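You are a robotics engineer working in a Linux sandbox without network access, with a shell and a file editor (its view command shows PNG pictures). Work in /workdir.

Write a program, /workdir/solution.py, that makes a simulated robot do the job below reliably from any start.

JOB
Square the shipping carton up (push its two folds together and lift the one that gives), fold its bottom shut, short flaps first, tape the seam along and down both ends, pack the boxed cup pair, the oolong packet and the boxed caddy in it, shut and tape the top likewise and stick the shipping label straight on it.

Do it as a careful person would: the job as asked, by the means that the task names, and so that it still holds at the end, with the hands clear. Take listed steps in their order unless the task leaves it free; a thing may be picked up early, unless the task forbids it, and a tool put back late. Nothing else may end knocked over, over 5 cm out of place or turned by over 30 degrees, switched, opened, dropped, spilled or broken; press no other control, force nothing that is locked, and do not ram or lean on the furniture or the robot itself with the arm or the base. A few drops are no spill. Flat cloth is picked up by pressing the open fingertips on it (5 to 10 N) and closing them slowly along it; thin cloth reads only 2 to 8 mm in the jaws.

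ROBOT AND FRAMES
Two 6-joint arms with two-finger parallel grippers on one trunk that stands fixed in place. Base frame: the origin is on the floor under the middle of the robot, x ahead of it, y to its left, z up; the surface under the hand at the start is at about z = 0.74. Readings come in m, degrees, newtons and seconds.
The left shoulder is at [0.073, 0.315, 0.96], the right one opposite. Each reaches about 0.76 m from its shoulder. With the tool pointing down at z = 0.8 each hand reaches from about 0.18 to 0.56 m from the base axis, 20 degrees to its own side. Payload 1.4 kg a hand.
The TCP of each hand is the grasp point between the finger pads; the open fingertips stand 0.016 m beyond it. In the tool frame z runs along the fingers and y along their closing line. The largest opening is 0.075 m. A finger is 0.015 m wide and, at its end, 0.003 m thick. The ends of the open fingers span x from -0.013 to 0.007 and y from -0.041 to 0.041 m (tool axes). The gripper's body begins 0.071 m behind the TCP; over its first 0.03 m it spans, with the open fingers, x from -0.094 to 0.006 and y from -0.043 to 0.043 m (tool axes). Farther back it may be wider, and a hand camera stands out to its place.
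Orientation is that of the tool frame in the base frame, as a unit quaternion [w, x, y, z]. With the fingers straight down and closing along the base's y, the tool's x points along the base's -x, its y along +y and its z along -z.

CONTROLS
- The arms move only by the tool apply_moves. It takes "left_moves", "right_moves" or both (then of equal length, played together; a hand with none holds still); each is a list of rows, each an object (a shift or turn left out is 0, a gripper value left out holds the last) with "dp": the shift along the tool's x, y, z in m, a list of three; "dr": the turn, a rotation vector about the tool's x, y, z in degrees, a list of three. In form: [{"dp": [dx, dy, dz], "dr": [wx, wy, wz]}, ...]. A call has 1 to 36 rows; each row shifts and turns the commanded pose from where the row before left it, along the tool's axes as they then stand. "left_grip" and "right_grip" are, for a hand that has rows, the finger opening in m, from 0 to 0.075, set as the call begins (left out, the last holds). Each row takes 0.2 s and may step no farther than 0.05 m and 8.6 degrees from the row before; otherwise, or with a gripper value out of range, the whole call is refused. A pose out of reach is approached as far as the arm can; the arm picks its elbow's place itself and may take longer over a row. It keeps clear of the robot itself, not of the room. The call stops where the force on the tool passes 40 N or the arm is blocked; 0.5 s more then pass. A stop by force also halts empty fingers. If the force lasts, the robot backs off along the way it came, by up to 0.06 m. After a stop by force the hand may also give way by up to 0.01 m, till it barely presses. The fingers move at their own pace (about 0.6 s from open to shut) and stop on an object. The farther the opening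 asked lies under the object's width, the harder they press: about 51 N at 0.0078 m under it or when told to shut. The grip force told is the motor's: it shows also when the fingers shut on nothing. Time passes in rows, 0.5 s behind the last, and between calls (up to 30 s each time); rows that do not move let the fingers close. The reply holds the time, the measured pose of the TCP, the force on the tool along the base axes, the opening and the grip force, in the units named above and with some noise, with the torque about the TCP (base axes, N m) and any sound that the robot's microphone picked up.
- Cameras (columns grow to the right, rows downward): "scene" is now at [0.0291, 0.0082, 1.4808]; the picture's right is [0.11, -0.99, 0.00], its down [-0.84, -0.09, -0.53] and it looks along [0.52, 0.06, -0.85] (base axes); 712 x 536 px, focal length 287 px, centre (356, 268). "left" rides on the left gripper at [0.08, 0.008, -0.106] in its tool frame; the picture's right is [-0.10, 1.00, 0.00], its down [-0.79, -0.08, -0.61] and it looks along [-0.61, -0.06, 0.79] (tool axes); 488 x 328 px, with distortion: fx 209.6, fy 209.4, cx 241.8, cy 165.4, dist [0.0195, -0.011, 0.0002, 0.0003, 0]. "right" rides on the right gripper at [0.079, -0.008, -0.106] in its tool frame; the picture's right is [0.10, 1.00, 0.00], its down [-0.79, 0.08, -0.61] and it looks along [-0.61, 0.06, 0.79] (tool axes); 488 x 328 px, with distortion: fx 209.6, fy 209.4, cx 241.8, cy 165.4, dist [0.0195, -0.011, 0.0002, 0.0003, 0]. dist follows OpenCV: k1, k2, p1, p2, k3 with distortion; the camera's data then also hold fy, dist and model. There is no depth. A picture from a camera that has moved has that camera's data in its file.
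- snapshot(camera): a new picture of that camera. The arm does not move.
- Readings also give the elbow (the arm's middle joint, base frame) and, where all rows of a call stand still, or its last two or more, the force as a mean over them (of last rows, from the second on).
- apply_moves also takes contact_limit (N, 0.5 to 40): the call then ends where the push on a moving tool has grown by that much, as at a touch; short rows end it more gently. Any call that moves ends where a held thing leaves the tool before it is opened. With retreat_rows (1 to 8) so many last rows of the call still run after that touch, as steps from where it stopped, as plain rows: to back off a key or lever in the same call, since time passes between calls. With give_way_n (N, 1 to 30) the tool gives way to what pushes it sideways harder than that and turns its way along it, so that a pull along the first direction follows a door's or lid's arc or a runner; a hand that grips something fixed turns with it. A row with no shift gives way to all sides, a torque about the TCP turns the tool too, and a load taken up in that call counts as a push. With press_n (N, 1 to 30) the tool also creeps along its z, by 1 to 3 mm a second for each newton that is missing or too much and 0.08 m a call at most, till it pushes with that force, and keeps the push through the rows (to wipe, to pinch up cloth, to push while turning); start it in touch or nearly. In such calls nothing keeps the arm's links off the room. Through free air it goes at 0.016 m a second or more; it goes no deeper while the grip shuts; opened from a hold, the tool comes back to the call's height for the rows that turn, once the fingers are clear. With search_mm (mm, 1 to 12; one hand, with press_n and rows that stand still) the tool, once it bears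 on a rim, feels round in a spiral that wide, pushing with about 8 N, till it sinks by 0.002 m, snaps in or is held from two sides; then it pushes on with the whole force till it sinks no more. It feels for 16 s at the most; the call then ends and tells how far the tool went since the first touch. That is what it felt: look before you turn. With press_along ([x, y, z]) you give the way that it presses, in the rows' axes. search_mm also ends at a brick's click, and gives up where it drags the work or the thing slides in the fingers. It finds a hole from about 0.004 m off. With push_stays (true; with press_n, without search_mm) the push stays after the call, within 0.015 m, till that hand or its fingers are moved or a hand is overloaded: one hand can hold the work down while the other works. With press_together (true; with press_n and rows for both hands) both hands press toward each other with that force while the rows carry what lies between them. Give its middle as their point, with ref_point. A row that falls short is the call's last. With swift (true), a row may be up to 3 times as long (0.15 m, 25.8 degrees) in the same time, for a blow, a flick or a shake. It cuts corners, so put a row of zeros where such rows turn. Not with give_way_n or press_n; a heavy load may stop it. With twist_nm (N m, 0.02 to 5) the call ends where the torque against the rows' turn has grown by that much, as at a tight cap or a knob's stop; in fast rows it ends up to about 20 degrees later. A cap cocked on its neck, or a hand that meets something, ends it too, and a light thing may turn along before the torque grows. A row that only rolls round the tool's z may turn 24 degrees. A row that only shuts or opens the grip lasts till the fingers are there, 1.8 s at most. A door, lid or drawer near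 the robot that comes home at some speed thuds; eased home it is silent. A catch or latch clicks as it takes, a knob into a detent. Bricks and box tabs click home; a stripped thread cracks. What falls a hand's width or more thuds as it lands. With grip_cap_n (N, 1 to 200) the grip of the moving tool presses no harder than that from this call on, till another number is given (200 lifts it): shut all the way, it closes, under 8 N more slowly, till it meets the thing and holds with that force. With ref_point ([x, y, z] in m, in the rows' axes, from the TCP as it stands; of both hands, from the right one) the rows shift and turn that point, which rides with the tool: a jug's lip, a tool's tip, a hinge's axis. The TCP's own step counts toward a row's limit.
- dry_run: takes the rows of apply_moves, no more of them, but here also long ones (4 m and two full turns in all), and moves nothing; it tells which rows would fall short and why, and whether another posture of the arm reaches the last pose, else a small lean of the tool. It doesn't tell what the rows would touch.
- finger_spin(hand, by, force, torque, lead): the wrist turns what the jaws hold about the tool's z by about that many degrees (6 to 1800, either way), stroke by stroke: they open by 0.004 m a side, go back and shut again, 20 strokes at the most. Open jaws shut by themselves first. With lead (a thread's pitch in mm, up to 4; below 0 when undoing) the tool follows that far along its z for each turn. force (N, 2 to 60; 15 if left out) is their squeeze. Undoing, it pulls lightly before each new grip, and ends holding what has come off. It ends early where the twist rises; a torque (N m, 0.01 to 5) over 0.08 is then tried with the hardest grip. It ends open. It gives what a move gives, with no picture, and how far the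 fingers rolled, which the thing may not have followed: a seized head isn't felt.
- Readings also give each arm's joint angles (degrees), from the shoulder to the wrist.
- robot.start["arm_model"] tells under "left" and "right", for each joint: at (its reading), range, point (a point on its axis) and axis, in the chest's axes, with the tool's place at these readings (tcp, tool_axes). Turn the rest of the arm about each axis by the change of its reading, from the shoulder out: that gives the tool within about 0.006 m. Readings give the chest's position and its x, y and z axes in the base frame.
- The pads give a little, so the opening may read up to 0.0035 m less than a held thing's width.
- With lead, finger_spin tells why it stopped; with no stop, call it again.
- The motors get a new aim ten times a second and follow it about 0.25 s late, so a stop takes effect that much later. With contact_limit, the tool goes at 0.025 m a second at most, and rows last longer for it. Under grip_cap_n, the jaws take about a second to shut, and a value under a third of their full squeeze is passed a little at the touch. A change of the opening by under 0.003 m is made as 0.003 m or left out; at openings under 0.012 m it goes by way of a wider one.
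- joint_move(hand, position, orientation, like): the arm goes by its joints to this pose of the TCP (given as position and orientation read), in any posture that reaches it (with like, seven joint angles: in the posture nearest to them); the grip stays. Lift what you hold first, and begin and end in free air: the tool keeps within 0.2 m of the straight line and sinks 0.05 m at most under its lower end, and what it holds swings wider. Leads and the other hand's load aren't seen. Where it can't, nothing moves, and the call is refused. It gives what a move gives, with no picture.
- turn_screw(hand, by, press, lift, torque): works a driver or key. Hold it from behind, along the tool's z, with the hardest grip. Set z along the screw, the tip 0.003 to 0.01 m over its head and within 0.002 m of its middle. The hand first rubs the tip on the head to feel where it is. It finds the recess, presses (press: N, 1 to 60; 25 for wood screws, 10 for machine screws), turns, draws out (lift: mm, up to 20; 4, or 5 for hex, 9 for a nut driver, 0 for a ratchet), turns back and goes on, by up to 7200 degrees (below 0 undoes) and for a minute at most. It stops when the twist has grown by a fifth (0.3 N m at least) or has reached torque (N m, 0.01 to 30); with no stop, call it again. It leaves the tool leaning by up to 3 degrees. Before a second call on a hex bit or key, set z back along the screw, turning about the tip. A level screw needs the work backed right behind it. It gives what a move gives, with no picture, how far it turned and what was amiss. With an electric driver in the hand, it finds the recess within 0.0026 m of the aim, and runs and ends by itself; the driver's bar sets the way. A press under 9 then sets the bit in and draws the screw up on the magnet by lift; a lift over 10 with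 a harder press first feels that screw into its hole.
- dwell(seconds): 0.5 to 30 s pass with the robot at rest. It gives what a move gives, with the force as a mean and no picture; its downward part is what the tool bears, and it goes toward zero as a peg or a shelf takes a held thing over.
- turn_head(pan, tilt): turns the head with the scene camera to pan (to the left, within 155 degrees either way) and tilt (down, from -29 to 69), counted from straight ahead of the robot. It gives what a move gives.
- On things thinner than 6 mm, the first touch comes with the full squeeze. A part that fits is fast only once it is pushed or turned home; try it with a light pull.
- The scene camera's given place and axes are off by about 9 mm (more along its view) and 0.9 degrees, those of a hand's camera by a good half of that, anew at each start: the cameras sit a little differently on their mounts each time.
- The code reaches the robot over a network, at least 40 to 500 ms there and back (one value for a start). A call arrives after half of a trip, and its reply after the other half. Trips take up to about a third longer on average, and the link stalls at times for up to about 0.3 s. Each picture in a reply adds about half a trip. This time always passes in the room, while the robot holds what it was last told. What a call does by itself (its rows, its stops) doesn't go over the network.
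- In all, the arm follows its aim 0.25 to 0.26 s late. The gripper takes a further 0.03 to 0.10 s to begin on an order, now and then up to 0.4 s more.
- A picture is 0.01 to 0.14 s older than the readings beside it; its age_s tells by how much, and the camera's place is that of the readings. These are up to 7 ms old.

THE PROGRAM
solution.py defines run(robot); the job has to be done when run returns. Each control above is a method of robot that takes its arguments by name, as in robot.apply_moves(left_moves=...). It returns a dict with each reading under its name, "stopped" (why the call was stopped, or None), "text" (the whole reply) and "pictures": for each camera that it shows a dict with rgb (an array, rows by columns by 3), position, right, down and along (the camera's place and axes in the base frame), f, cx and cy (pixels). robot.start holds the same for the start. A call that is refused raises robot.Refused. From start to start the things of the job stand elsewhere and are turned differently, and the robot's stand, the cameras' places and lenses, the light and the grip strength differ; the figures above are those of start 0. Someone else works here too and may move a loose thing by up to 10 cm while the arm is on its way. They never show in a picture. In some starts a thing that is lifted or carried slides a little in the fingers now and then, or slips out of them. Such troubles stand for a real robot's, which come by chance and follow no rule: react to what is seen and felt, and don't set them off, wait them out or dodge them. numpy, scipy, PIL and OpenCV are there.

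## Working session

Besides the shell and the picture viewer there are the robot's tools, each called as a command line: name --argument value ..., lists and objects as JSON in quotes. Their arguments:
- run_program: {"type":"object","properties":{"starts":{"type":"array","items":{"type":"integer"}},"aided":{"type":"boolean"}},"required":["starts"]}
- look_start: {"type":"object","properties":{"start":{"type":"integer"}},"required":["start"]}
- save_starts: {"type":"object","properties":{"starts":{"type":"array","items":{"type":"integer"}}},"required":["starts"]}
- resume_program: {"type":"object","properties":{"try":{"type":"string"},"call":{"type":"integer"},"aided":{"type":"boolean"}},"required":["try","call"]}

Start 0 reads:
time: 0.0
left_position: [0.2606, 0.5832, 0.9534]
left_orientation: [0.0, -0.008, 1.0, 0.009]
left_ft_force: [-0.2, 0.0, -0.3]
left_ft_torque: [0.04, -0.02, 0.01]
left_width: 0.0751
left_grip_force: 0.1
left_joint angles: [-48.9, 22.1, 0.0, 84.1, 73.0, 90.7, -48.0]
left_elbow: [0.1391, 0.3899, 1.2051]
right_position: [0.2693, -0.0495, 0.9536]
right_orientation: [0.005, -0.008, 1.0, -0.004]
right_ft_force: [0.1, -0.6, 0.1]
right_ft_torque: [-0.02, -0.01, -0.04]
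right_width: 0.0751
right_grip_force: 0.1
right_joint angles: [45.1, 18.7, 0.0, 88.7, 72.5, 90.8, 44.2]
right_elbow: [0.134, -0.2262, 1.2099]
chest position: [0.0001, -0.0, 0.9599]
chest axes: [[1.0, 0.0, 0.0], [0.0, 1.0, 0.0], [0.0, 0.0, 1.0]]
head pan, tilt: [6.2, 58.2]
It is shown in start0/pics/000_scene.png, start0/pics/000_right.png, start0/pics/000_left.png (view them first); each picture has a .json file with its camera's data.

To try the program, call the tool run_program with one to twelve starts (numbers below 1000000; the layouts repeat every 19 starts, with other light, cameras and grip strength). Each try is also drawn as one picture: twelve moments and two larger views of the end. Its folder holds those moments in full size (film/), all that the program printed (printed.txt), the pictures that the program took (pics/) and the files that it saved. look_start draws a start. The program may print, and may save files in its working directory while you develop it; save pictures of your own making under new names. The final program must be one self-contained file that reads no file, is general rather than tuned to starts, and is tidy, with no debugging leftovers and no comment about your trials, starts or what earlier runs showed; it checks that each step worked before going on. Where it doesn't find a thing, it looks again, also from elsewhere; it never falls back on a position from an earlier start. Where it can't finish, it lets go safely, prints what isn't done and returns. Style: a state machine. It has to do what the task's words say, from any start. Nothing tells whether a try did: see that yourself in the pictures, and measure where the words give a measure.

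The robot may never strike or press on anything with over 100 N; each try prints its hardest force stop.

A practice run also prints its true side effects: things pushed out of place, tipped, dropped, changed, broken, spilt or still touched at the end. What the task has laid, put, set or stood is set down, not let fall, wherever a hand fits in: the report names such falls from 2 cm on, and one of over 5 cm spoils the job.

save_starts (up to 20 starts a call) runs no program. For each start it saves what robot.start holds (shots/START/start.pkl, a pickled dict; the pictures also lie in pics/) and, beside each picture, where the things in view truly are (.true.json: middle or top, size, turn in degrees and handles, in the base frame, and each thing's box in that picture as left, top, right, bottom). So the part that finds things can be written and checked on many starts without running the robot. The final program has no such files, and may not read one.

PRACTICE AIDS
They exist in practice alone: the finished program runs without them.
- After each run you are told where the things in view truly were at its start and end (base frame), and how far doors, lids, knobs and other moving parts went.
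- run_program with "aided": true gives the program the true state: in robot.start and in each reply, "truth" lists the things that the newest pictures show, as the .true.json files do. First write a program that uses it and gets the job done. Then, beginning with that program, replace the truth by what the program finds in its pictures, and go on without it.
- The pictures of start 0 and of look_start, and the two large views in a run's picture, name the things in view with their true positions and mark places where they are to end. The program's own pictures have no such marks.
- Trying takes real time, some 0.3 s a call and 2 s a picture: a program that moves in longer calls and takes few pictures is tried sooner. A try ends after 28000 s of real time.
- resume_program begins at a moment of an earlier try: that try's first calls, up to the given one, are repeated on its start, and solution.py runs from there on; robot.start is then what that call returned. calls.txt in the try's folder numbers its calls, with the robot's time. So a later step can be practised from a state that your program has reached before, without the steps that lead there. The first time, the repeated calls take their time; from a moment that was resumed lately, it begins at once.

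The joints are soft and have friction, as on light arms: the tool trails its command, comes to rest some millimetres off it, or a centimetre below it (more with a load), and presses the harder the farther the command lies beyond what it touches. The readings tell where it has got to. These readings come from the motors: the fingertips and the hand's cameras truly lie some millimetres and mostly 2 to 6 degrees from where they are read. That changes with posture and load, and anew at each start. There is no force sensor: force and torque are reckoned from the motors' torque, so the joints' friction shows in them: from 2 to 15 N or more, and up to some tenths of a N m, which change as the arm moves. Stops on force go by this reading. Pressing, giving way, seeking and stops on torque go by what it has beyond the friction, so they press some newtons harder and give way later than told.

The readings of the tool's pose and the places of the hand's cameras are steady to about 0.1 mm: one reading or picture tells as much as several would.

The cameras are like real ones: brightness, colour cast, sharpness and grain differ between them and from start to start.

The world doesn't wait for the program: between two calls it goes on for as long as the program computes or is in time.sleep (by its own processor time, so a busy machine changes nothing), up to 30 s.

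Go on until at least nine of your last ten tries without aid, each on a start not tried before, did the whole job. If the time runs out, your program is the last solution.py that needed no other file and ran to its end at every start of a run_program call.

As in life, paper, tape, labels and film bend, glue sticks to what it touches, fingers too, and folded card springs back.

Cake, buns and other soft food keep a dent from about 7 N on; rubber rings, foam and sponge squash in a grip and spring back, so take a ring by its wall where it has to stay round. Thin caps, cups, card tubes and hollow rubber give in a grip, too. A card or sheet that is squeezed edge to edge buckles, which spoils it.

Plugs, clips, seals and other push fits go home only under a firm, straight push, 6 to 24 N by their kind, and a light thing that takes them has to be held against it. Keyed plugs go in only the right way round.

```bash
cd /workdir; ls -laR . | head -50; cat start0/pics/*.json; nproc; free -g; python3 -c "import cv2, numpy, scipy; print(cv2.__version__, numpy.__version__, scipy.__version__)"; pip list 2>/dev/null
```

```text
.:
total 16
drwxr-xr-x  4 agent agent 4096 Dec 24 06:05 .
drwxr-xr-x 22 root  root  4096 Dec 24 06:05 ..
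drwxr-xr-x  2 agent agent 4096 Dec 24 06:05 pics
drwxr-xr-x  3 agent agent 4096 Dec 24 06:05 start0

./pics:
total 8
drwxr-xr-x 2 agent agent 4096 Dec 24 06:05 .
drwxr-xr-x 4 agent agent 4096 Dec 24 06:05 ..

./start0:
total 12
drwxr-xr-x 3 agent agent 4096 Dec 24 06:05 .
drwxr-xr-x 4 agent agent 4096 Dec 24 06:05 ..
drwxr-xr-x 2 agent agent 4096 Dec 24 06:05 pics

./start0/pics:
total 1076
drwxr-xr-x 2 agent agent   4096 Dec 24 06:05 .
drwxr-xr-x 3 agent agent   4096 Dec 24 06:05 ..
-rw-r--r-- 1 agent agent    275 Jan  1  1970 000_left.json
-rw-r--r-- 1 agent agent 216059 Jan  1  1970 000_left.png
-rw-r--r-- 1 agent agent    276 Jan  1  1970 000_right.json
-rw-r--r-- 1 agent agent 233482 Jan  1  1970 000_right.png
-rw-r--r-- 1 agent agent    198 Jan  1  1970 000_scene.json
-rw-r--r-- 1 agent agent 625387 Jan  1  1970 000_scene.png
{"position": [0.1805, 0.5872, 1.0599], "right": [0.0812, 0.9965, 0.0162], "down": [0.7881, -0.0742, 0.611], "along": [0.6101, -0.0368, -0.7915], "f": 209.6, "cx": 241.8, "cy": 165.4, "fy": 209.4, "dist": [0.0195, -0.011, 0.0002, 0.0003, 0], "model": "radial", "age_s": 0.027}{"position": [0.1891, -0.0566, 1.0583], "right": [-0.1132, 0.9935, -0.0114], "down": [0.7794, 0.0959, 0.6192], "along": [0.6163, 0.0612, -0.7852], "f": 209.6, "cx": 241.8, "cy": 165.4, "fy": 209.4, "dist": [0.0195, -0.011, 0.0002, 0.0003, 0], "model": "radial", "age_s": 0.03}{"position": [0.0291, 0.0082, 1.4808], "right": [0.1082, -0.9941, 0.0], "down": [-0.8445, -0.0919, -0.5277], "along": [0.5246, 0.0571, -0.8495], "f": 287.3, "cx": 356.0, "cy": 268.0, "age_s": 0.053}2
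               total        used        free      shared  buff/cache   available
Mem:               3           0           3           0           0           3
Swap:              0           0           0
4.12.0 2.3.5 1.16.1
```

View /workdir/start0/pics/000_scene.png

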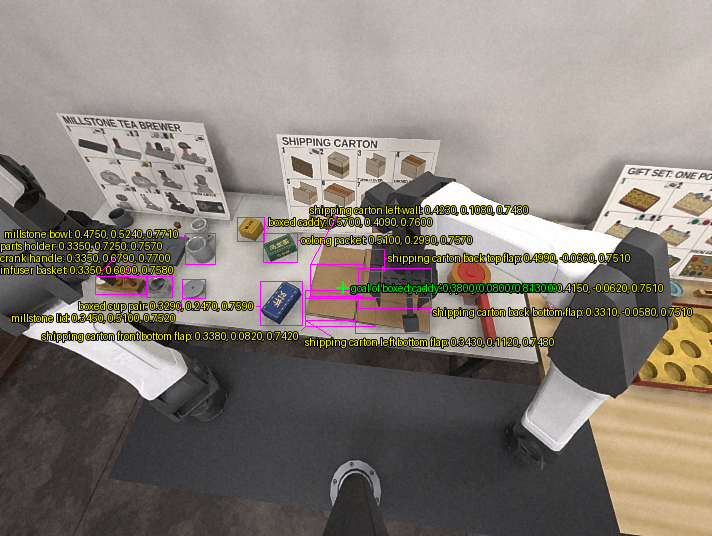

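View /workdir/start0/pics/000_right.png

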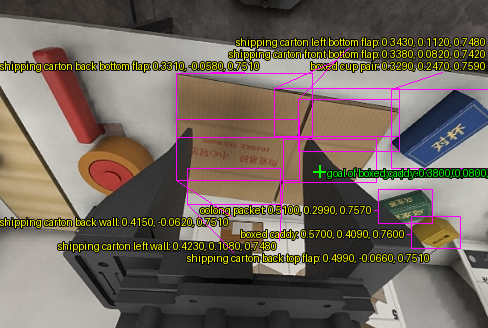

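View /workdir/start0/pics/000_left.png

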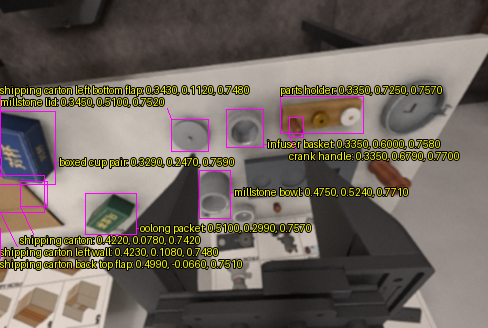

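save_starts --starts '[0,1,2,3,4,5,6,7,8,9,10,11,12,13,14,15,16,17,18]'

```text
shots/0: start.pkl, pics/000_scene.true.json, pics/000_right.true.json, pics/000_left.true.json
shots/1: start.pkl, pics/000_scene.true.json, pics/000_right.true.json, pics/000_left.true.json
shots/2: start.pkl, pics/000_scene.true.json, pics/000_right.true.json, pics/000_left.true.json
shots/3: start.pkl, pics/000_scene.true.json, pics/000_right.true.json, pics/000_left.true.json
shots/4: start.pkl, pics/000_scene.true.json, pics/000_right.true.json, pics/000_left.true.json
shots/5: start.pkl, pics/000_scene.true.json, pics/000_right.true.json, pics/000_left.true.json
shots/6: start.pkl, pics/000_scene.true.json, pics/000_right.true.json, pics/000_left.true.json
shots/7: start.pkl, pics/000_scene.true.json, pics/000_right.true.json, pics/000_left.true.json
shots/8: start.pkl, pics/000_scene.true.json, pics/000_right.true.json, pics/000_left.true.json
shots/9: start.pkl, pics/000_scene.true.json, pics/000_right.true.json, pics/000_left.true.json
shots/10: start.pkl, pics/000_scene.true.json, pics/000_right.true.json, pics/000_left.true.json
shots/11: start.pkl, pics/000_scene.true.json, pics/000_right.true.json, pics/000_left.true.json
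shots/12: start.pkl, pics/000_scene.true.json, pics/000_right.true.json, pics/000_left.true.json
shots/13: start.pkl, pics/000_scene.true.json, pics/000_right.true.json, pics/000_left.true.json
shots/14: start.pkl, pics/000_scene.true.json, pics/000_right.true.json, pics/000_left.true.json
shots/15: start.pkl, pics/000_scene.true.json, pics/000_right.true.json, pics/000_left.true.json
shots/16: start.pkl, pics/000_scene.true.json, pics/000_right.true.json, pics/000_left.true.json
shots/17: start.pkl, pics/000_scene.true.json, pics/000_right.true.json, pics/000_left.true.json
shots/18: start.pkl, pics/000_scene.true.json, pics/000_right.true.json, pics/000_left.true.json
```

look_start --start 1

```text
time: 0.0
left_position: [0.3285, 0.2196, 1.0012]
left_orientation: [-0.001, 0.004, 1.0, 0.0]
left_ft_force: [0.4, 1.1, 0.0]
left_ft_torque: [-0.01, 0.01, 0.02]
left_width: 0.0749
left_grip_force: 0.0
left_joint angles: [14.5, 11.3, 0.0, 87.3, 81.5, 90.0, 13.9]
left_elbow: [0.1299, 0.2819, 1.219]
right_position: [0.3135, -0.1078, 0.9544]
right_orientation: [-0.001, -0.007, 1.0, 0.008]
right_ft_force: [-0.5, 0.4, -0.3]
right_ft_torque: [0.04, 0.01, 0.04]
right_width: 0.0749
right_grip_force: 0.0
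right_joint angles: [32.6, 17.9, 0.0, 89.6, 72.1, 89.2, 31.7]
right_elbow: [0.145, -0.246, 1.211]
chest position: [-0.0, -0.0, 0.9598]
chest axes: [[1.0, 0.0, 0.0], [0.0, 1.0, 0.0], [0.0, 0.0, 1.0]]
head pan, tilt: [2.0, 57.9]
pictures: runs/002_start1/pics/000_scene.png, runs/002_start1/pics/000_right.png, runs/002_start1/pics/000_left.png
```

```bash
cd /workdir; ls -R shots/0 runs; cat shots/0/pics/000_scene.true.json; echo; python3 -c "
import pickle
s=pickle.load(open('shots/0/start.pkl','rb'))
for k,v in s.items():
    if k=='pictures':
        for c,p in v.items(): print(c,{a:(b if a!='rgb' else b.shape) for a,b in p.items()})
    else: print(k,v)
"
```

```text
runs:
002_start1

runs/002_start1:
pics

runs/002_start1/pics:
000_left.json
000_left.png
000_right.json
000_right.png
000_scene.json
000_scene.png

shots/0:
pics
start.pkl

shots/0/pics:
000_left.json
000_left.png
000_left.true.json
000_right.json
000_right.png
000_right.true.json
000_scene.json
000_scene.png
000_scene.true.json
{"time_s": 0.0, "things": [{"name": "shipping carton", "centre": [0.422, 0.078, 0.742], "size": [0.2, 0.096, 0.004], "yaw": -93.0, "tilt": 0, "foot_top_z": [0.74, 0.743]}, {"name": "boxed cup pair", "centre": [0.329, 0.247, 0.759], "size": [0.104, 0.054, 0.038], "yaw": 157.0, "tilt": 0, "foot_top_z": [0.74, 0.778], "box": [260, 281, 302, 325]}, {"name": "shipping carton inside", "top": [0.38, 0.08, 0.813], "size": [0.188, 0.128], "yaw": -93.0}, {"name": "oolong packet", "centre": [0.51, 0.299, 0.757], "size": [0.088, 0.05, 0.034], "yaw": -54.0, "tilt": 0, "foot_top_z": [0.74, 0.774], "box": [263, 233, 297, 262]}, {"name": "boxed caddy", "centre": [0.57, 0.409, 0.76], "size": [0.054, 0.054, 0.04], "yaw": 164.0, "tilt": 0, "foot_top_z": [0.74, 0.78], "box": [237, 217, 264, 241]}, {"name":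 "shipping carton back bottom flap", "centre": [0.331, -0.058, 0.751], "handles": [[0.303, -0.089, 0.751]], "moves": "turns", "axis": [-0.05, -1.0, 0.0], "pivot": [0.367, -0.059, 0.751], "now": 0.0, "shut_open": [90.0, 0.0], "box": [355, 297, 429, 333]}, {"name": "infuser basket", "centre": [0.335, 0.6, 0.758], "size": [0.057, 0.057, 0.037], "yaw": 90.0, "tilt": 0, "foot_top_z": [0.74, 0.777], "box": [146, 276, 172, 297]}, {"name": "crank handle", "centre": [0.335, 0.679, 0.77], "size": [0.015, 0.015, 0.053], "yaw": 90.0, "tilt": 0, "foot_top_z": [0.744, 0.797], "box": [123, 276, 137, 287]}, {"name": "millstone lid", "centre": [0.345, 0.51, 0.752], "size": [0.058, 0.058, 0.024], "yaw": 90.0, "tilt": 0, "foot_top_z": [0.74, 0.764], "box": [182, 279, 205, 298]}, {"name": "shipping carton back wall", "centre": [0.415, -0.062, 0.751], "moves": "turns", "axis": [-1.0, 0.05, 0.0], "pivot": [0.41, -0.162, 0.749], "now": 178.0, "shut_open": [90.0, 0.0], "box": [358, 268, 431, 308]}, {"name": "parts holder", "centre": [0.335, 0.725, 0.757], "size": [0.124, 0.04, 0.034], "yaw": -90.0, "tilt": 0, "foot_top_z": [0.74, 0.774], "box": [95, 276, 147, 294]}, {"name": "shipping carton front bottom flap", "centre": [0.338, 0.082, 0.742], "handles": [[0.312, 0.116, 0.742]], "moves": "turns", "axis": [0.05, 1.0, 0.0], "pivot": [0.374, 0.08, 0.742], "now": 0.0, "shut_open": [90.0, 0.0], "box": [305, 298, 375, 326]}, {"name": "shipping carton left bottom flap", "centre": [0.343, 0.112, 0.748], "handles": [[0.315, 0.091, 0.749]], "moves": "turns", "axis": [-0.05, -1.0, 0.03], "pivot": [0.379, 0.11, 0.748], "now": 0.0, "shut_open": [90.0, 0.0], "box": [305, 290, 357, 320]}, {"name": "millstone bowl", "centre": [0.475, 0.524, 0.771], "size": [0.083, 0.06, 0.062], "yaw": -30.0, "tilt": 0, "foot_top_z":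 [0.74, 0.802], "box": [185, 233, 215, 264]}, {"name": "shipping carton left wall", "centre": [0.423, 0.108, 0.748], "moves": "turns", "axis": [-1.0, 0.05, 0.0], "pivot": [0.42, 0.038, 0.749], "now": 2.0, "shut_open": [90.0, 0.0], "box": [310, 264, 363, 296]}, {"name": "shipping carton back top flap", "centre": [0.499, -0.066, 0.751], "handles": [[0.526, -0.067, 0.751]], "moves": "turns", "axis": [0.05, 1.0, 0.0], "pivot": [0.463, -0.064, 0.751], "now": 0.0, "shut_open": [90.0, 0.0], "box": [365, 249, 384, 271]}]}
stopped None
text time: 0.0
left_position: [0.2606, 0.5832, 0.9534]
left_orientation: [0.0, -0.008, 1.0, 0.009]
left_ft_force: [-0.2, 0.0, -0.3]
left_ft_torque: [0.04, -0.02, 0.01]
left_width: 0.0751
left_grip_force: 0.1
left_joint angles: [-48.9, 22.1, 0.0, 84.1, 73.0, 90.7, -48.0]
left_elbow: [0.1391, 0.3899, 1.2051]
right_position: [0.2693, -0.0495, 0.9536]
right_orientation: [0.005, -0.008, 1.0, -0.004]
right_ft_force: [0.1, -0.6, 0.1]
right_ft_torque: [-0.02, -0.01, -0.04]
right_width: 0.0751
right_grip_force: 0.1
right_joint angles: [45.1, 18.7, 0.0, 88.7, 72.5, 90.8, 44.2]
right_elbow: [0.134, -0.2262, 1.2099]
chest position: [0.0001, -0.0, 0.9599]
chest axes: [[1.0, 0.0, 0.0], [0.0, 1.0, 0.0], [0.0, 0.0, 1.0]]
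head pan, tilt: [6.2, 58.2]
time 0.0
left_position [0.2606, 0.5832, 0.9534]
left_orientation [0.0, -0.008, 1.0, 0.009]
left_ft_force [-0.2, 0.0, -0.3]
left_ft_torque [0.04, -0.02, 0.01]
left_width 0.0751
left_grip_force 0.1
left_joint angles [-48.9, 22.1, 0.0, 84.1, 73.0, 90.7, -48.0]
left_elbow [0.1391, 0.3899, 1.2051]
right_position [0.2693, -0.0495, 0.9536]
right_orientation [0.005, -0.008, 1.0, -0.004]
right_ft_force [0.1, -0.6, 0.1]
right_ft_torque [-0.02, -0.01, -0.04]
right_width 0.0751
right_grip_force 0.1
right_joint angles [45.1, 18.7, 0.0, 88.7, 72.5, 90.8, 44.2]
right_elbow [0.134, -0.2262, 1.2099]
chest position [0.0001, -0.0, 0.9599]
chest axes [[1.0, 0.0, 0.0], [0.0, 1.0, 0.0], [0.0, 0.0, 1.0]]
head pan, tilt [6.2, 58.2]
scene {'position': array([0.0291, 0.0082, 1.4808]), 'right': array([ 0.1082, -0.9941,  0.    ]), 'down': array([-0.8445, -0.0919, -0.5277]), 'along': array([ 0.5246,  0.0571, -0.8495]), 'f': 287.3, 'cx': 356.0, 'cy': 268.0, 'age_s': 0.053, 'rgb': (536, 712, 3)}
right {'position': array([ 0.1891, -0.0566,  1.0583]), 'right': array([-0.1132,  0.9935, -0.0114]), 'down': array([0.7794, 0.0959, 0.6192]), 'along': array([ 0.6163,  0.0612, -0.7852]), 'f': 209.6, 'cx': 241.8, 'cy': 165.4, 'fy': 209.4, 'dist': array([ 0.0195, -0.011 ,  0.0002,  0.0003,  0.    ]), 'model': 'radial', 'age_s': 0.03, 'rgb': (328, 488, 3)}
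left {'position': array([0.1805, 0.5872, 1.0599]), 'right': array([0.0812, 0.9965, 0.0162]), 'down': array([ 0.7881, -0.0742,  0.611 ]), 'along': array([ 0.6101, -0.0368, -0.7915]), 'f': 209.6, 'cx': 241.8, 'cy': 165.4, 'fy': 209.4, 'dist': array([ 0.0195, -0.011 ,  0.0002,  0.0003,  0.    ]), 'model': 'radial', 'age_s': 0.027, 'rgb': (328, 488, 3)}
arm_model {'left': {'at': [-48.94, 22.14, 0.0, 84.06, 73.03, 90.67, -48.03], 'range': [[-148.0, 173.0], [-88.0, 118.0], [0.0, 0.0], [2.0, 175.0], [-88.0, 88.0], [2.0, 178.0], [-118.0, 118.0]], 'point': [[0.06, 0.3, -0.0409], [0.0732, 0.3151, 0.0], [0.0732, 0.3151, 0.0], [0.1385, 0.3901, 0.2445], [0.304, 0.5801, 0.2338], [0.3306, 0.6107, 0.1603], [0.3047, 0.5815, 0.1245]], 'axis': [[0.0, 0.0, -1.0], [-0.7541, 0.6568, 0.0], [0.0, 0.0, 0.0], [-0.7541, 0.6568, 0.0], [-0.7541, 0.6568, 0.0], [0.6567, 0.754, 0.0133], [0.0001, -0.0177, 0.9998]], 'slides': [False, False, False, False, False, False, False], 'tcp': [0.2606, 0.5831, -0.0065], 'tool_axes': [[-0.9999, -0.016, -0.0002], [-0.016, 0.9997, 0.0177], [-0.0001, 0.0177, -0.9998]]}, 'right': {'at': [45.13, 18.7, 0.0, 88.68, 72.54, 90.75, 44.24], 'range': [[-148.0, 173.0], [-88.0, 118.0], [0.0, 0.0], [2.0, 175.0], [-88.0, 88.0], [2.0, 178.0], [-118.0, 118.0]], 'point': [[0.06, -0.3, -0.0409], [0.0741, -0.2858, 0.0], [0.0741, -0.2858, 0.0], [0.1338, -0.2258, 0.2501], [0.3114, -0.0474, 0.2341], [0.3394, -0.0194, 0.1602], [0.3119, -0.0477, 0.1248]], 'axis': [[0.0, 0.0, 1.0], [-0.7087, 0.7055, 0.0], [0.0, 0.0, 0.0], [-0.7087, 0.7055, 0.0], [-0.7087, 0.7055, 0.0], [-0.7055, -0.7087, -0.0013], [0.0102, -0.0083, -0.9999]], 'slides': [False, False, False, False, False, False, False], 'tcp': [0.2692, -0.0494, -0.0066], 'tool_axes': [[-0.9998, -0.0155, -0.0101], [-0.0154, 0.9998, -0.0085], [0.0102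, -0.0083, -0.9999]]}}
```

View /workdir/shots/0/pics/000_scene.png

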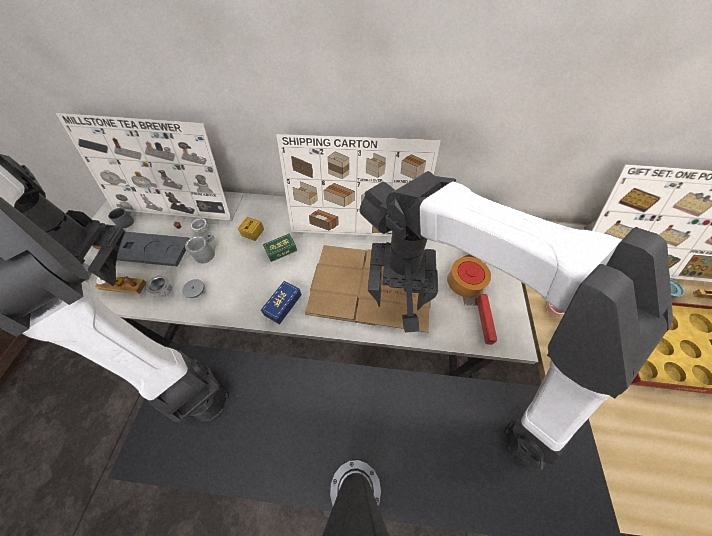

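View /workdir/runs/002_start1/pics/000_scene.png

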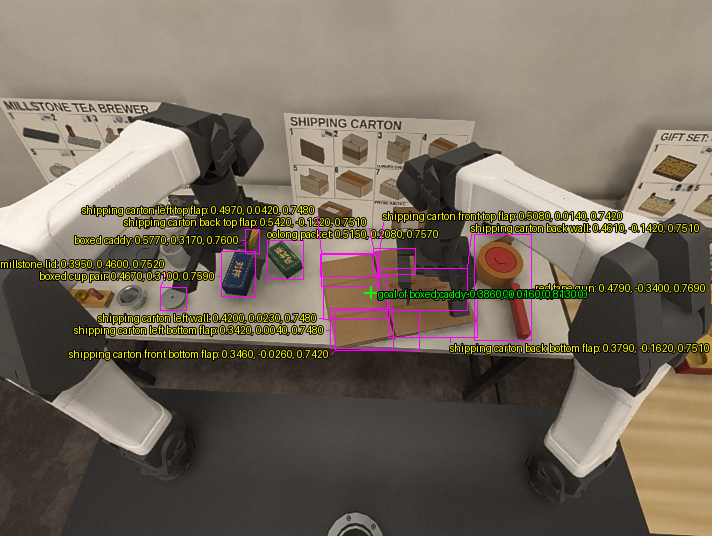

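```bash
cd /workdir; python3 -c "
import json,glob
for s in range(19):
    d={}
    for c in ['scene','left','right']:
        for t in json.load(open(f'shots/{s}/pics/000_{c}.true.json'))['things']:
            d[t['name']]=t
    print('---',s)
    for n,t in d.items():
        if any(k in n for k in ['mill','infuser','crank','parts']): continue
        if 'flap' in n or 'wall' in n: 
            if s>2: continue
        print('  ',n,{k:v for k,v in t.items() if k not in('name','box')})
"
```

```text
--- 0
   shipping carton {'centre': [0.422, 0.078, 0.742], 'size': [0.2, 0.096, 0.004], 'yaw': -93.0, 'tilt': 0, 'foot_top_z': [0.74, 0.743]}
   boxed cup pair {'centre': [0.329, 0.247, 0.759], 'size': [0.104, 0.054, 0.038], 'yaw': 157.0, 'tilt': 0, 'foot_top_z': [0.74, 0.778]}
   shipping carton inside {'top': [0.38, 0.08, 0.813], 'size': [0.188, 0.128], 'yaw': -93.0}
   oolong packet {'centre': [0.51, 0.299, 0.757], 'size': [0.088, 0.05, 0.034], 'yaw': -54.0, 'tilt': 0, 'foot_top_z': [0.74, 0.774]}
   boxed caddy {'centre': [0.57, 0.409, 0.76], 'size': [0.054, 0.054, 0.04], 'yaw': 164.0, 'tilt': 0, 'foot_top_z': [0.74, 0.78]}
   shipping carton back bottom flap {'centre': [0.331, -0.058, 0.751], 'handles': [[0.303, -0.089, 0.751]], 'moves': 'turns', 'axis': [-0.05, -1.0, 0.0], 'pivot': [0.367, -0.059, 0.751], 'now': 0.0, 'shut_open': [90.0, 0.0]}
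   shipping carton back wall {'centre': [0.415, -0.062, 0.751], 'moves': 'turns', 'axis': [-1.0, 0.05, 0.0], 'pivot': [0.41, -0.162, 0.749], 'now': 178.0, 'shut_open': [90.0, 0.0]}
   shipping carton front bottom flap {'centre': [0.338, 0.082, 0.742], 'handles': [[0.312, 0.116, 0.742]], 'moves': 'turns', 'axis': [0.05, 1.0, 0.0], 'pivot': [0.374, 0.08, 0.742], 'now': 0.0, 'shut_open': [90.0, 0.0]}
   shipping carton left bottom flap {'centre': [0.343, 0.112, 0.748], 'handles': [[0.315, 0.091, 0.749]], 'moves': 'turns', 'axis': [-0.05, -1.0, 0.03], 'pivot': [0.379, 0.11, 0.748], 'now': 0.0, 'shut_open': [90.0, 0.0]}
   shipping carton left wall {'centre': [0.423, 0.108, 0.748], 'moves': 'turns', 'axis': [-1.0, 0.05, 0.0], 'pivot': [0.42, 0.038, 0.749], 'now': 2.0, 'shut_open': [90.0, 0.0]}
   shipping carton back top flap {'centre': [0.499, -0.066, 0.751], 'handles': [[0.526, -0.067, 0.751]], 'moves': 'turns', 'axis': [0.05, 1.0, 0.0], 'pivot': [0.463, -0.064, 0.751], 'now': 0.0, 'shut_open': [90.0, 0.0]}
--- 1
   shipping carton {'centre': [0.427, -0.006, 0.742], 'size': [0.2, 0.096, 0.004], 'yaw': -76.0, 'tilt': 0, 'foot_top_z': [0.74, 0.743]}
   boxed cup pair {'centre': [0.467, 0.31, 0.759], 'size': [0.104, 0.054, 0.038], 'yaw': 175.0, 'tilt': 0, 'foot_top_z': [0.74, 0.778]}
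   shipping carton inside {'top': [0.386, -0.016, 0.813], 'size': [0.188, 0.128], 'yaw': -76.0}
   oolong packet {'centre': [0.515, 0.208, 0.757], 'size': [0.088, 0.05, 0.034], 'yaw': 43.0, 'tilt': 0, 'foot_top_z': [0.74, 0.774]}
   boxed caddy {'centre': [0.577, 0.317, 0.76], 'size': [0.054, 0.054, 0.04], 'yaw': 152.0, 'tilt': 0, 'foot_top_z': [0.74, 0.78]}
   shipping label {'centre': [0.676, -0.386, 0.815], 'size': [0.062, 0.1, 0.0], 'yaw': -90.0, 'tilt': 0, 'foot_top_z': [0.814, 0.816]}
   shipping carton back bottom flap {'centre': [0.379, -0.162, 0.751], 'handles': [[0.361, -0.2, 0.751]], 'moves': 'turns', 'axis': [0.24, -0.97, 0.0], 'pivot': [0.414, -0.153, 0.751], 'now': 0.0, 'shut_open': [90.0, 0.0]}
   shipping carton front bottom flap {'centre': [0.346, -0.026, 0.742], 'handles': [[0.311, -0.001, 0.742]], 'moves': 'turns', 'axis': [-0.24, 0.97, 0.0], 'pivot': [0.38, -0.018, 0.742], 'now': 0.0, 'shut_open': [90.0, 0.0]}
   shipping carton left bottom flap {'centre': [0.342, 0.004, 0.748], 'handles': [[0.321, -0.024, 0.749]], 'moves': 'turns', 'axis': [0.24, -0.97, 0.03], 'pivot': [0.377, 0.013, 0.748], 'now': 0.0, 'shut_open': [90.0, 0.0]}
   shipping carton back wall {'centre': [0.461, -0.142, 0.751], 'moves': 'turns', 'axis': [-0.97, -0.24, 0.0], 'pivot': [0.485, -0.239, 0.749], 'now': 178.0, 'shut_open': [90.0, 0.0]}
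   shipping carton left wall {'centre': [0.42, 0.023, 0.748], 'moves': 'turns', 'axis': [-0.97, -0.24, 0.0], 'pivot': [0.437, -0.045, 0.749], 'now': 2.0, 'shut_open': [90.0, 0.0]}
   shipping carton back top flap {'centre': [0.542, -0.122, 0.751], 'handles': [[0.569, -0.115, 0.751]], 'moves': 'turns', 'axis': [-0.24, 0.97, 0.0], 'pivot': [0.508, -0.13, 0.751], 'now': 0.0, 'shut_open': [90.0, 0.0]}
   shipping carton front top flap {'centre': [0.508, 0.014, 0.742], 'handles': [[0.535, 0.021, 0.742]], 'moves': 'turns', 'axis': [0.24, -0.97, 0.0], 'pivot': [0.474, 0.006, 0.742], 'now': 0.0, 'shut_open': [90.0, 0.0]}
   shipping carton left top flap {'centre': [0.497, 0.042, 0.748], 'handles': [[0.524, 0.049, 0.748]], 'moves': 'turns', 'axis': [-0.24, 0.97, -0.03], 'pivot': [0.463, 0.034, 0.748], 'now': 0.0, 'shut_open': [90.0, 0.0]}
   red tape gun {'centre': [0.479, -0.34, 0.769], 'size': [0.307, 0.125, 0.058], 'yaw': 0.0, 'tilt': 0, 'foot_top_z': [0.74, 0.798], 'handles': [[0.385, -0.357, 0.769]]}
--- 2
   shipping carton {'centre': [0.451, 0.109, 0.742], 'size': [0.2, 0.096, 0.004], 'yaw': -90.0, 'tilt': 0, 'foot_top_z': [0.74, 0.743]}
   boxed cup pair {'centre': [0.312, 0.384, 0.759], 'size': [0.104, 0.054, 0.038], 'yaw': -35.0, 'tilt': 0, 'foot_top_z': [0.74, 0.778]}
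   shipping carton inside {'top': [0.408, 0.109, 0.813], 'size': [0.188, 0.128], 'yaw': -90.0}
   oolong packet {'centre': [0.453, 0.318, 0.757], 'size': [0.088, 0.05, 0.034], 'yaw': 132.0, 'tilt': 0, 'foot_top_z': [0.74, 0.774]}
   boxed caddy {'centre': [0.554, 0.417, 0.76], 'size': [0.054, 0.054, 0.04], 'yaw': -129.0, 'tilt': 0, 'foot_top_z': [0.74, 0.78]}
   shipping label {'centre': [0.628, -0.335, 0.815], 'size': [0.062, 0.1, 0.0], 'yaw': -90.0, 'tilt': 0, 'foot_top_z': [0.814, 0.816]}
   shipping carton back bottom flap {'centre': [0.366, -0.03, 0.751], 'handles': [[0.339, -0.063, 0.751]], 'moves': 'turns', 'axis': [0.0, -1.0, 0.0], 'pivot': [0.402, -0.031, 0.751], 'now': 0.0, 'shut_open': [90.0, 0.0]}
   shipping carton back wall {'centre': [0.45, -0.031, 0.751], 'moves': 'turns', 'axis': [-1.0, 0.0, 0.0], 'pivot': [0.449, -0.131, 0.749], 'now': 178.0, 'shut_open': [90.0, 0.0]}
   shipping carton front bottom flap {'centre': [0.367, 0.109, 0.742], 'handles': [[0.34, 0.142, 0.742]], 'moves': 'turns', 'axis': [0.0, 1.0, 0.0], 'pivot': [0.402, 0.109, 0.742], 'now': 0.0, 'shut_open': [90.0, 0.0]}
   shipping carton left bottom flap {'centre': [0.371, 0.14, 0.748], 'handles': [[0.343, 0.117, 0.749]], 'moves': 'turns', 'axis': [0.0, -1.0, 0.03], 'pivot': [0.406, 0.139, 0.748], 'now': 0.0, 'shut_open': [90.0, 0.0]}
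   shipping carton left wall {'centre': [0.451, 0.139, 0.748], 'moves': 'turns', 'axis': [-1.0, 0.0, 0.0], 'pivot': [0.45, 0.069, 0.749], 'now': 2.0, 'shut_open': [90.0, 0.0]}
   shipping carton back top flap {'centre': [0.534, -0.031, 0.751], 'handles': [[0.561, -0.031, 0.751]], 'moves': 'turns', 'axis': [0.0, 1.0, 0.0], 'pivot': [0.498, -0.031, 0.751], 'now': 0.0, 'shut_open': [90.0, 0.0]}
   shipping carton left top flap {'centre': [0.531, 0.139, 0.748], 'handles': [[0.558, 0.139, 0.748]], 'moves': 'turns', 'axis': [0.0, 1.0, -0.03], 'pivot': [0.495, 0.139, 0.748], 'now': 0.0, 'shut_open': [90.0, 0.0]}
--- 3
   shipping carton {'centre': [0.331, 0.196, 0.742], 'size': [0.2, 0.096, 0.004], 'yaw': -63.0, 'tilt': 0, 'foot_top_z': [0.74, 0.743]}
   boxed cup pair {'centre': [0.276, 0.435, 0.759], 'size': [0.104, 0.054, 0.038], 'yaw': -117.0, 'tilt': 0, 'foot_top_z': [0.74, 0.778]}
   shipping carton inside {'top': [0.294, 0.177, 0.813], 'size': [0.188, 0.128], 'yaw': -63.0}
   oolong packet {'centre': [0.476, 0.343, 0.757], 'size': [0.088, 0.05, 0.034], 'yaw': 88.0, 'tilt': 0, 'foot_top_z': [0.74, 0.774]}
   boxed caddy {'centre': [0.454, 0.524, 0.76], 'size': [0.054, 0.054, 0.04], 'yaw': -99.0, 'tilt': 0, 'foot_top_z': [0.74, 0.78]}
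   red tape gun {'centre': [0.379, -0.154, 0.769], 'size': [0.307, 0.125, 0.058], 'yaw': -2.0, 'tilt': 0, 'foot_top_z': [0.74, 0.798], 'handles': [[0.285, -0.168, 0.769]]}
--- 4
   shipping carton {'centre': [0.476, 0.105, 0.742], 'size': [0.2, 0.096, 0.004], 'yaw': -76.0, 'tilt': 0, 'foot_top_z': [0.74, 0.743]}
   boxed cup pair {'centre': [0.46, 0.397, 0.759], 'size': [0.104, 0.054, 0.038], 'yaw': -154.0, 'tilt': 0, 'foot_top_z': [0.74, 0.778]}
   shipping carton inside {'top': [0.435, 0.095, 0.813], 'size': [0.188, 0.128], 'yaw': -76.0}
   oolong packet {'centre': [0.589, 0.274, 0.757], 'size': [0.088, 0.05, 0.034], 'yaw': 7.0, 'tilt': 0, 'foot_top_z': [0.74, 0.774]}
   boxed caddy {'centre': [0.68, 0.384, 0.76], 'size': [0.054, 0.054, 0.04], 'yaw': 14.0, 'tilt': 0, 'foot_top_z': [0.74, 0.78]}
   shipping label {'centre': [0.734, -0.338, 0.815], 'size': [0.062, 0.1, 0.0], 'yaw': -90.0, 'tilt': 0, 'foot_top_z': [0.814, 0.816]}
--- 5
   shipping carton {'centre': [0.485, 0.125, 0.742], 'size': [0.2, 0.096, 0.004], 'yaw': -90.0, 'tilt': 0, 'foot_top_z': [0.74, 0.743]}
   boxed cup pair {'centre': [0.399, 0.315, 0.759], 'size': [0.104, 0.054, 0.038], 'yaw': -71.0, 'tilt': 0, 'foot_top_z': [0.74, 0.778]}
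   shipping carton inside {'top': [0.443, 0.125, 0.813], 'size': [0.188, 0.128], 'yaw': -90.0}
   oolong packet {'centre': [0.572, 0.315, 0.757], 'size': [0.088, 0.05, 0.034], 'yaw': -108.0, 'tilt': 0, 'foot_top_z': [0.74, 0.774]}
   boxed caddy {'centre': [0.662, 0.374, 0.76], 'size': [0.054, 0.054, 0.04], 'yaw': 99.0, 'tilt': 0, 'foot_top_z': [0.74, 0.78]}
   shipping label {'centre': [0.678, -0.285, 0.815], 'size': [0.062, 0.1, 0.0], 'yaw': -90.0, 'tilt': 0, 'foot_top_z': [0.814, 0.816]}
   red tape gun {'centre': [0.479, -0.24, 0.769], 'size': [0.307, 0.125, 0.058], 'yaw': 0.0, 'tilt': 0, 'foot_top_z': [0.74, 0.798], 'handles': [[0.385, -0.257, 0.769]]}
--- 6
   shipping carton {'centre': [0.329, -0.032, 0.742], 'size': [0.2, 0.096, 0.004], 'yaw': -94.0, 'tilt': 0, 'foot_top_z': [0.74, 0.743]}
   boxed cup pair {'centre': [0.3, 0.202, 0.759], 'size': [0.104, 0.054, 0.038], 'yaw': -160.0, 'tilt': 0, 'foot_top_z': [0.74, 0.778]}
   shipping carton inside {'top': [0.287, -0.029, 0.813], 'size': [0.188, 0.128], 'yaw': -94.0}
   oolong packet {'centre': [0.421, 0.125, 0.757], 'size': [0.088, 0.05, 0.034], 'yaw': 171.0, 'tilt': 0, 'foot_top_z': [0.74, 0.774]}
   boxed caddy {'centre': [0.463, 0.236, 0.76], 'size': [0.054, 0.054, 0.04], 'yaw': 9.0, 'tilt': 0, 'foot_top_z': [0.74, 0.78]}
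   shipping label {'centre': [0.581, -0.43, 0.815], 'size': [0.062, 0.1, 0.0], 'yaw': -91.0, 'tilt': 0, 'foot_top_z': [0.814, 0.816]}
--- 7
   boxed cup pair {'centre': [0.333, 0.057, 0.759], 'size': [0.104, 0.054, 0.038], 'yaw': -136.0, 'tilt': 0, 'foot_top_z': [0.74, 0.778]}
   shipping carton inside {'top': [0.292, -0.142, 0.813], 'size': [0.188, 0.128], 'yaw': -153.0}
   oolong packet {'centre': [0.437, -0.046, 0.757], 'size': [0.088, 0.05, 0.034], 'yaw': 150.0, 'tilt': 0, 'foot_top_z': [0.74, 0.774]}
   boxed caddy {'centre': [0.548, -0.096, 0.76], 'size': [0.054, 0.054, 0.04], 'yaw': 110.0, 'tilt': 0, 'foot_top_z': [0.74, 0.78]}
   shipping label {'centre': [0.13, -0.619, 0.815], 'size': [0.062, 0.1, 0.0], 'yaw': -134.0, 'tilt': 0, 'foot_top_z': [0.814, 0.816]}
   carton leaflet {'centre': [0.393, -0.412, 0.886], 'size': [0.42, 0.131, 0.292], 'yaw': -134.0, 'tilt': 0, 'foot_top_z': [0.74, 1.032]}
--- 8
   shipping carton {'centre': [0.331, 0.105, 0.742], 'size': [0.2, 0.096, 0.004], 'yaw': -65.0, 'tilt': 0, 'foot_top_z': [0.74, 0.743]}
   boxed cup pair {'centre': [0.346, 0.405, 0.759], 'size': [0.104, 0.054, 0.038], 'yaw': -32.0, 'tilt': 0, 'foot_top_z': [0.74, 0.778]}
   shipping carton inside {'top': [0.293, 0.087, 0.813], 'size': [0.188, 0.128], 'yaw': -65.0}
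   oolong packet {'centre': [0.367, 0.287, 0.757], 'size': [0.088, 0.05, 0.034], 'yaw': 94.0, 'tilt': 0, 'foot_top_z': [0.74, 0.774]}
   boxed caddy {'centre': [0.265, 0.3, 0.76], 'size': [0.054, 0.054, 0.04], 'yaw': 158.0, 'tilt': 0, 'foot_top_z': [0.74, 0.78]}
   shipping label {'centre': [0.578, -0.268, 0.815], 'size': [0.062, 0.1, 0.0], 'yaw': -88.0, 'tilt': 0, 'foot_top_z': [0.814, 0.816]}
   red tape gun {'centre': [0.379, -0.24, 0.769], 'size': [0.307, 0.125, 0.058], 'yaw': 0.0, 'tilt': 0, 'foot_top_z': [0.74, 0.798], 'handles': [[0.285, -0.257, 0.769]]}
   carton leaflet {'centre': [0.587, 0.202, 0.886], 'size': [0.42, 0.131, 0.292], 'yaw': -86.0, 'tilt': 0, 'foot_top_z': [0.74, 1.032]}
--- 9
   shipping carton {'centre': [0.416, -0.018, 0.742], 'size': [0.2, 0.096, 0.004], 'yaw': -82.0, 'tilt': 0, 'foot_top_z': [0.74, 0.743]}
   boxed cup pair {'centre': [0.382, 0.282, 0.759], 'size': [0.104, 0.054, 0.038], 'yaw': 160.0, 'tilt': 0, 'foot_top_z': [0.74, 0.778]}
   shipping carton inside {'top': [0.374, -0.023, 0.813], 'size': [0.188, 0.128], 'yaw': -82.0}
   oolong packet {'centre': [0.361, 0.173, 0.757], 'size': [0.088, 0.05, 0.034], 'yaw': 26.0, 'tilt': 0, 'foot_top_z': [0.74, 0.774]}
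   boxed caddy {'centre': [0.504, 0.284, 0.76], 'size': [0.054, 0.054, 0.04], 'yaw': -13.0, 'tilt': 0, 'foot_top_z': [0.74, 0.78]}
   shipping label {'centre': [0.631, -0.425, 0.815], 'size': [0.062, 0.1, 0.0], 'yaw': -91.0, 'tilt': 0, 'foot_top_z': [0.814, 0.816]}
--- 10
   shipping carton {'centre': [0.485, 0.075, 0.742], 'size': [0.2, 0.096, 0.004], 'yaw': -90.0, 'tilt': 0, 'foot_top_z': [0.74, 0.743]}
   boxed cup pair {'centre': [0.584, 0.243, 0.759], 'size': [0.104, 0.054, 0.038], 'yaw': -38.0, 'tilt': 0, 'foot_top_z': [0.74, 0.778]}
   shipping carton inside {'top': [0.443, 0.075, 0.813], 'size': [0.188, 0.128], 'yaw': -90.0}
   oolong packet {'centre': [0.469, 0.321, 0.757], 'size': [0.088, 0.05, 0.034], 'yaw': 71.0, 'tilt': 0, 'foot_top_z': [0.74, 0.774]}
   boxed caddy {'centre': [0.639, 0.344, 0.76], 'size': [0.054, 0.054, 0.04], 'yaw': -95.0, 'tilt': 0, 'foot_top_z': [0.74, 0.78]}
   shipping label {'centre': [0.678, -0.335, 0.815], 'size': [0.062, 0.1, 0.0], 'yaw': -90.0, 'tilt': 0, 'foot_top_z': [0.814, 0.816]}
--- 11
   shipping carton {'centre': [0.373, 0.114, 0.742], 'size': [0.2, 0.096, 0.004], 'yaw': -89.0, 'tilt': 0, 'foot_top_z': [0.74, 0.743]}
   boxed cup pair {'centre': [0.375, 0.379, 0.759], 'size': [0.104, 0.054, 0.038], 'yaw': 131.0, 'tilt': 0, 'foot_top_z': [0.74, 0.778]}
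   shipping carton inside {'top': [0.331, 0.113, 0.813], 'size': [0.188, 0.128], 'yaw': -89.0}
   oolong packet {'centre': [0.569, 0.375, 0.757], 'size': [0.088, 0.05, 0.034], 'yaw': -46.0, 'tilt': 0, 'foot_top_z': [0.74, 0.774]}
   boxed caddy {'centre': [0.366, 0.268, 0.76], 'size': [0.054, 0.054, 0.04], 'yaw': -126.0, 'tilt': 0, 'foot_top_z': [0.74, 0.78]}
   shipping label {'centre': [0.583, -0.34, 0.815], 'size': [0.062, 0.1, 0.0], 'yaw': -87.0, 'tilt': 0, 'foot_top_z': [0.814, 0.816]}
   red tape gun {'centre': [0.378, -0.23, 0.769], 'size': [0.307, 0.125, 0.058], 'yaw': 1.0, 'tilt': 0, 'foot_top_z': [0.74, 0.798], 'handles': [[0.285, -0.249, 0.769]]}
--- 12
   boxed cup pair {'centre': [0.235, 0.18, 0.759], 'size': [0.104, 0.054, 0.038], 'yaw': -90.0, 'tilt': 0, 'foot_top_z': [0.74, 0.778]}
   shipping carton inside {'top': [0.293, -0.025, 0.813], 'size': [0.188, 0.128], 'yaw': -90.0}
   oolong packet {'centre': [0.317, 0.211, 0.757], 'size': [0.088, 0.05, 0.034], 'yaw': 65.0, 'tilt': 0, 'foot_top_z': [0.74, 0.774]}
   boxed caddy {'centre': [0.458, 0.201, 0.76], 'size': [0.054, 0.054, 0.04], 'yaw': -139.0, 'tilt': 0, 'foot_top_z': [0.74, 0.78]}
   shipping label {'centre': [0.528, -0.435, 0.815], 'size': [0.062, 0.1, 0.0], 'yaw': -90.0, 'tilt': 0, 'foot_top_z': [0.814, 0.816]}
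   brewer base {'centre': [0.365, 0.605, 0.749], 'size': [0.22, 0.1, 0.018], 'yaw': -90.0, 'tilt': 0, 'foot_top_z': [0.74, 0.758]}
   lid knob {'centre': [0.465, 0.56, 0.75], 'size': [0.02, 0.02, 0.02], 'yaw': 90.0, 'tilt': 0, 'foot_top_z': [0.74, 0.76]}
   brewer cup {'centre': [0.465, 0.48, 0.754], 'size': [0.048, 0.048, 0.028], 'yaw': 90.0, 'tilt': 0, 'foot_top_z': [0.74, 0.768]}
--- 13
   shipping carton {'centre': [0.314, 0.033, 0.742], 'size': [0.2, 0.096, 0.004], 'yaw': -90.0, 'tilt': 0, 'foot_top_z': [0.74, 0.743]}
   boxed cup pair {'centre': [0.307, 0.403, 0.759], 'size': [0.104, 0.054, 0.038], 'yaw': -68.0, 'tilt': 0, 'foot_top_z': [0.74, 0.778]}
   shipping carton inside {'top': [0.272, 0.033, 0.813], 'size': [0.188, 0.128], 'yaw': -90.0}
   oolong packet {'centre': [0.216, 0.206, 0.757], 'size': [0.088, 0.05, 0.034], 'yaw': -74.0, 'tilt': 0, 'foot_top_z': [0.74, 0.774]}
   boxed caddy {'centre': [0.419, 0.283, 0.76], 'size': [0.054, 0.054, 0.04], 'yaw': 53.0, 'tilt': 0, 'foot_top_z': [0.74, 0.78]}
   shipping label {'centre': [0.537, -0.267, 0.815], 'size': [0.062, 0.1, 0.0], 'yaw': -90.0, 'tilt': 0, 'foot_top_z': [0.814, 0.816]}
--- 14
   shipping carton {'centre': [0.324, 0.212, 0.742], 'size': [0.2, 0.096, 0.004], 'yaw': -60.0, 'tilt': 0, 'foot_top_z': [0.74, 0.743]}
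   boxed cup pair {'centre': [0.287, 0.46, 0.759], 'size': [0.104, 0.054, 0.038], 'yaw': -79.0, 'tilt': 0, 'foot_top_z': [0.74, 0.778]}
   shipping carton inside {'top': [0.287, 0.191, 0.813], 'size': [0.188, 0.128], 'yaw': -60.0}
   oolong packet {'centre': [0.381, 0.47, 0.757], 'size': [0.088, 0.05, 0.034], 'yaw': 79.0, 'tilt': 0, 'foot_top_z': [0.74, 0.774]}
   boxed caddy {'centre': [0.541, 0.418, 0.76], 'size': [0.054, 0.054, 0.04], 'yaw': 18.0, 'tilt': 0, 'foot_top_z': [0.74, 0.78]}
   shipping label {'centre': [0.577, -0.243, 0.815], 'size': [0.062, 0.1, 0.0], 'yaw': -89.0, 'tilt': 0, 'foot_top_z': [0.814, 0.816]}
   red tape gun {'centre': [0.379, -0.19, 0.769], 'size': [0.307, 0.125, 0.058], 'yaw': 0.0, 'tilt': 0, 'foot_top_z': [0.74, 0.798], 'handles': [[0.285, -0.207, 0.769]]}
--- 15
   shipping carton {'centre': [0.402, 0.172, 0.742], 'size': [0.2, 0.096, 0.004], 'yaw': -78.0, 'tilt': 0, 'foot_top_z': [0.74, 0.743]}
   boxed cup pair {'centre': [0.343, 0.381, 0.759], 'size': [0.104, 0.054, 0.038], 'yaw': 157.0, 'tilt': 0, 'foot_top_z': [0.74, 0.778]}
   shipping carton inside {'top': [0.361, 0.163, 0.813], 'size': [0.188, 0.128], 'yaw': -78.0}
   oolong packet {'centre': [0.322, 0.499, 0.757], 'size': [0.088, 0.05, 0.034], 'yaw': -164.0, 'tilt': 0, 'foot_top_z': [0.74, 0.774]}
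   boxed caddy {'centre': [0.521, 0.469, 0.76], 'size': [0.054, 0.054, 0.04], 'yaw': -132.0, 'tilt': 0, 'foot_top_z': [0.74, 0.78]}
   shipping label {'centre': [0.633, -0.228, 0.815], 'size': [0.062, 0.1, 0.0], 'yaw': -89.0, 'tilt': 0, 'foot_top_z': [0.814, 0.816]}
   red tape gun {'centre': [0.427, -0.182, 0.769], 'size': [0.307, 0.125, 0.058], 'yaw': 2.0, 'tilt': 0, 'foot_top_z': [0.74, 0.798], 'handles': [[0.334, -0.202, 0.769]]}
--- 16
   shipping carton {'centre': [0.313, 0.048, 0.742], 'size': [0.2, 0.096, 0.004], 'yaw': -106.0, 'tilt': 0, 'foot_top_z': [0.74, 0.743]}
   boxed cup pair {'centre': [0.254, 0.289, 0.759], 'size': [0.104, 0.054, 0.038], 'yaw': 83.0, 'tilt': 0, 'foot_top_z': [0.74, 0.778]}
   shipping carton inside {'top': [0.273, 0.06, 0.813], 'size': [0.188, 0.128], 'yaw': -106.0}
   oolong packet {'centre': [0.356, 0.345, 0.757], 'size': [0.088, 0.05, 0.034], 'yaw': 108.0, 'tilt': 0, 'foot_top_z': [0.74, 0.774]}
   boxed caddy {'centre': [0.407, 0.223, 0.76], 'size': [0.054, 0.054, 0.04], 'yaw': -2.0, 'tilt': 0, 'foot_top_z': [0.74, 0.78]}
   shipping label {'centre': [0.532, -0.317, 0.815], 'size': [0.062, 0.1, 0.0], 'yaw': -94.0, 'tilt': 0, 'foot_top_z': [0.814, 0.816]}
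   carton leaflet {'centre': [0.551, 0.13, 0.886], 'size': [0.42, 0.131, 0.292], 'yaw': -86.0, 'tilt': 0, 'foot_top_z': [0.74, 1.032]}
   red tape gun {'centre': [0.332, -0.294, 0.769], 'size': [0.307, 0.125, 0.058], 'yaw': -1.0, 'tilt': 0, 'foot_top_z': [0.74, 0.798], 'handles': [[0.238, -0.309, 0.769]]}
--- 17
   shipping carton {'centre': [0.385, 0.075, 0.742], 'size': [0.2, 0.096, 0.004], 'yaw': -90.0, 'tilt': 0, 'foot_top_z': [0.74, 0.743]}
   boxed cup pair {'centre': [0.258, 0.332, 0.759], 'size': [0.104, 0.054, 0.038], 'yaw': 117.0, 'tilt': 0, 'foot_top_z': [0.74, 0.778]}
   shipping carton inside {'top': [0.343, 0.075, 0.813], 'size': [0.188, 0.128], 'yaw': -90.0}
   oolong packet {'centre': [0.493, 0.249, 0.757], 'size': [0.088, 0.05, 0.034], 'yaw': 159.0, 'tilt': 0, 'foot_top_z': [0.74, 0.774]}
   boxed caddy {'centre': [0.468, 0.356, 0.76], 'size': [0.054, 0.054, 0.04], 'yaw': -118.0, 'tilt': 0, 'foot_top_z': [0.74, 0.78]}
   shipping label {'centre': [0.578, -0.335, 0.815], 'size': [0.062, 0.1, 0.0], 'yaw': -90.0, 'tilt': 0, 'foot_top_z': [0.814, 0.816]}
--- 18
   shipping carton {'centre': [0.379, 0.051, 0.742], 'size': [0.2, 0.096, 0.004], 'yaw': -82.0, 'tilt': 0, 'foot_top_z': [0.74, 0.743]}
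   boxed cup pair {'centre': [0.408, 0.252, 0.759], 'size': [0.104, 0.054, 0.038], 'yaw': -29.0, 'tilt': 0, 'foot_top_z': [0.74, 0.778]}
   shipping carton inside {'top': [0.337, 0.046, 0.813], 'size': [0.188, 0.128], 'yaw': -82.0}
   oolong packet {'centre': [0.519, 0.371, 0.757], 'size': [0.088, 0.05, 0.034], 'yaw': 176.0, 'tilt': 0, 'foot_top_z': [0.74, 0.774]}
   boxed caddy {'centre': [0.375, 0.407, 0.76], 'size': [0.054, 0.054, 0.04], 'yaw': -20.0, 'tilt': 0, 'foot_top_z': [0.74, 0.78]}
   shipping label {'centre': [0.578, -0.335, 0.815], 'size': [0.062, 0.1, 0.0], 'yaw': -90.0, 'tilt': 0, 'foot_top_z': [0.814, 0.816]}
   red tape gun {'centre': [0.381, -0.252, 0.769], 'size': [0.307, 0.125, 0.058], 'yaw': 1.0, 'tilt': 0, 'foot_top_z': [0.74, 0.798], 'handles': [[0.288, -0.271, 0.769]]}
```

```bash
cd /workdir; mkdir -p tmp; python3 -c "
import cv2,numpy as np
ims=[]
for s in range(19):
    im=cv2.imread(f'shots/{s}/pics/000_scene.png')[90:390,130:610].copy()
    cv2.putText(im,str(s),(5,20),0,0.7,(0,0,255),2)
    ims.append(im)
ims.append(ims[0]*0)
g=np.vstack([np.hstack(ims[i*4:i*4+4]) for i in range(5)])
cv2.imwrite('tmp/all.png',g)
"
```

```text
(no output)
```

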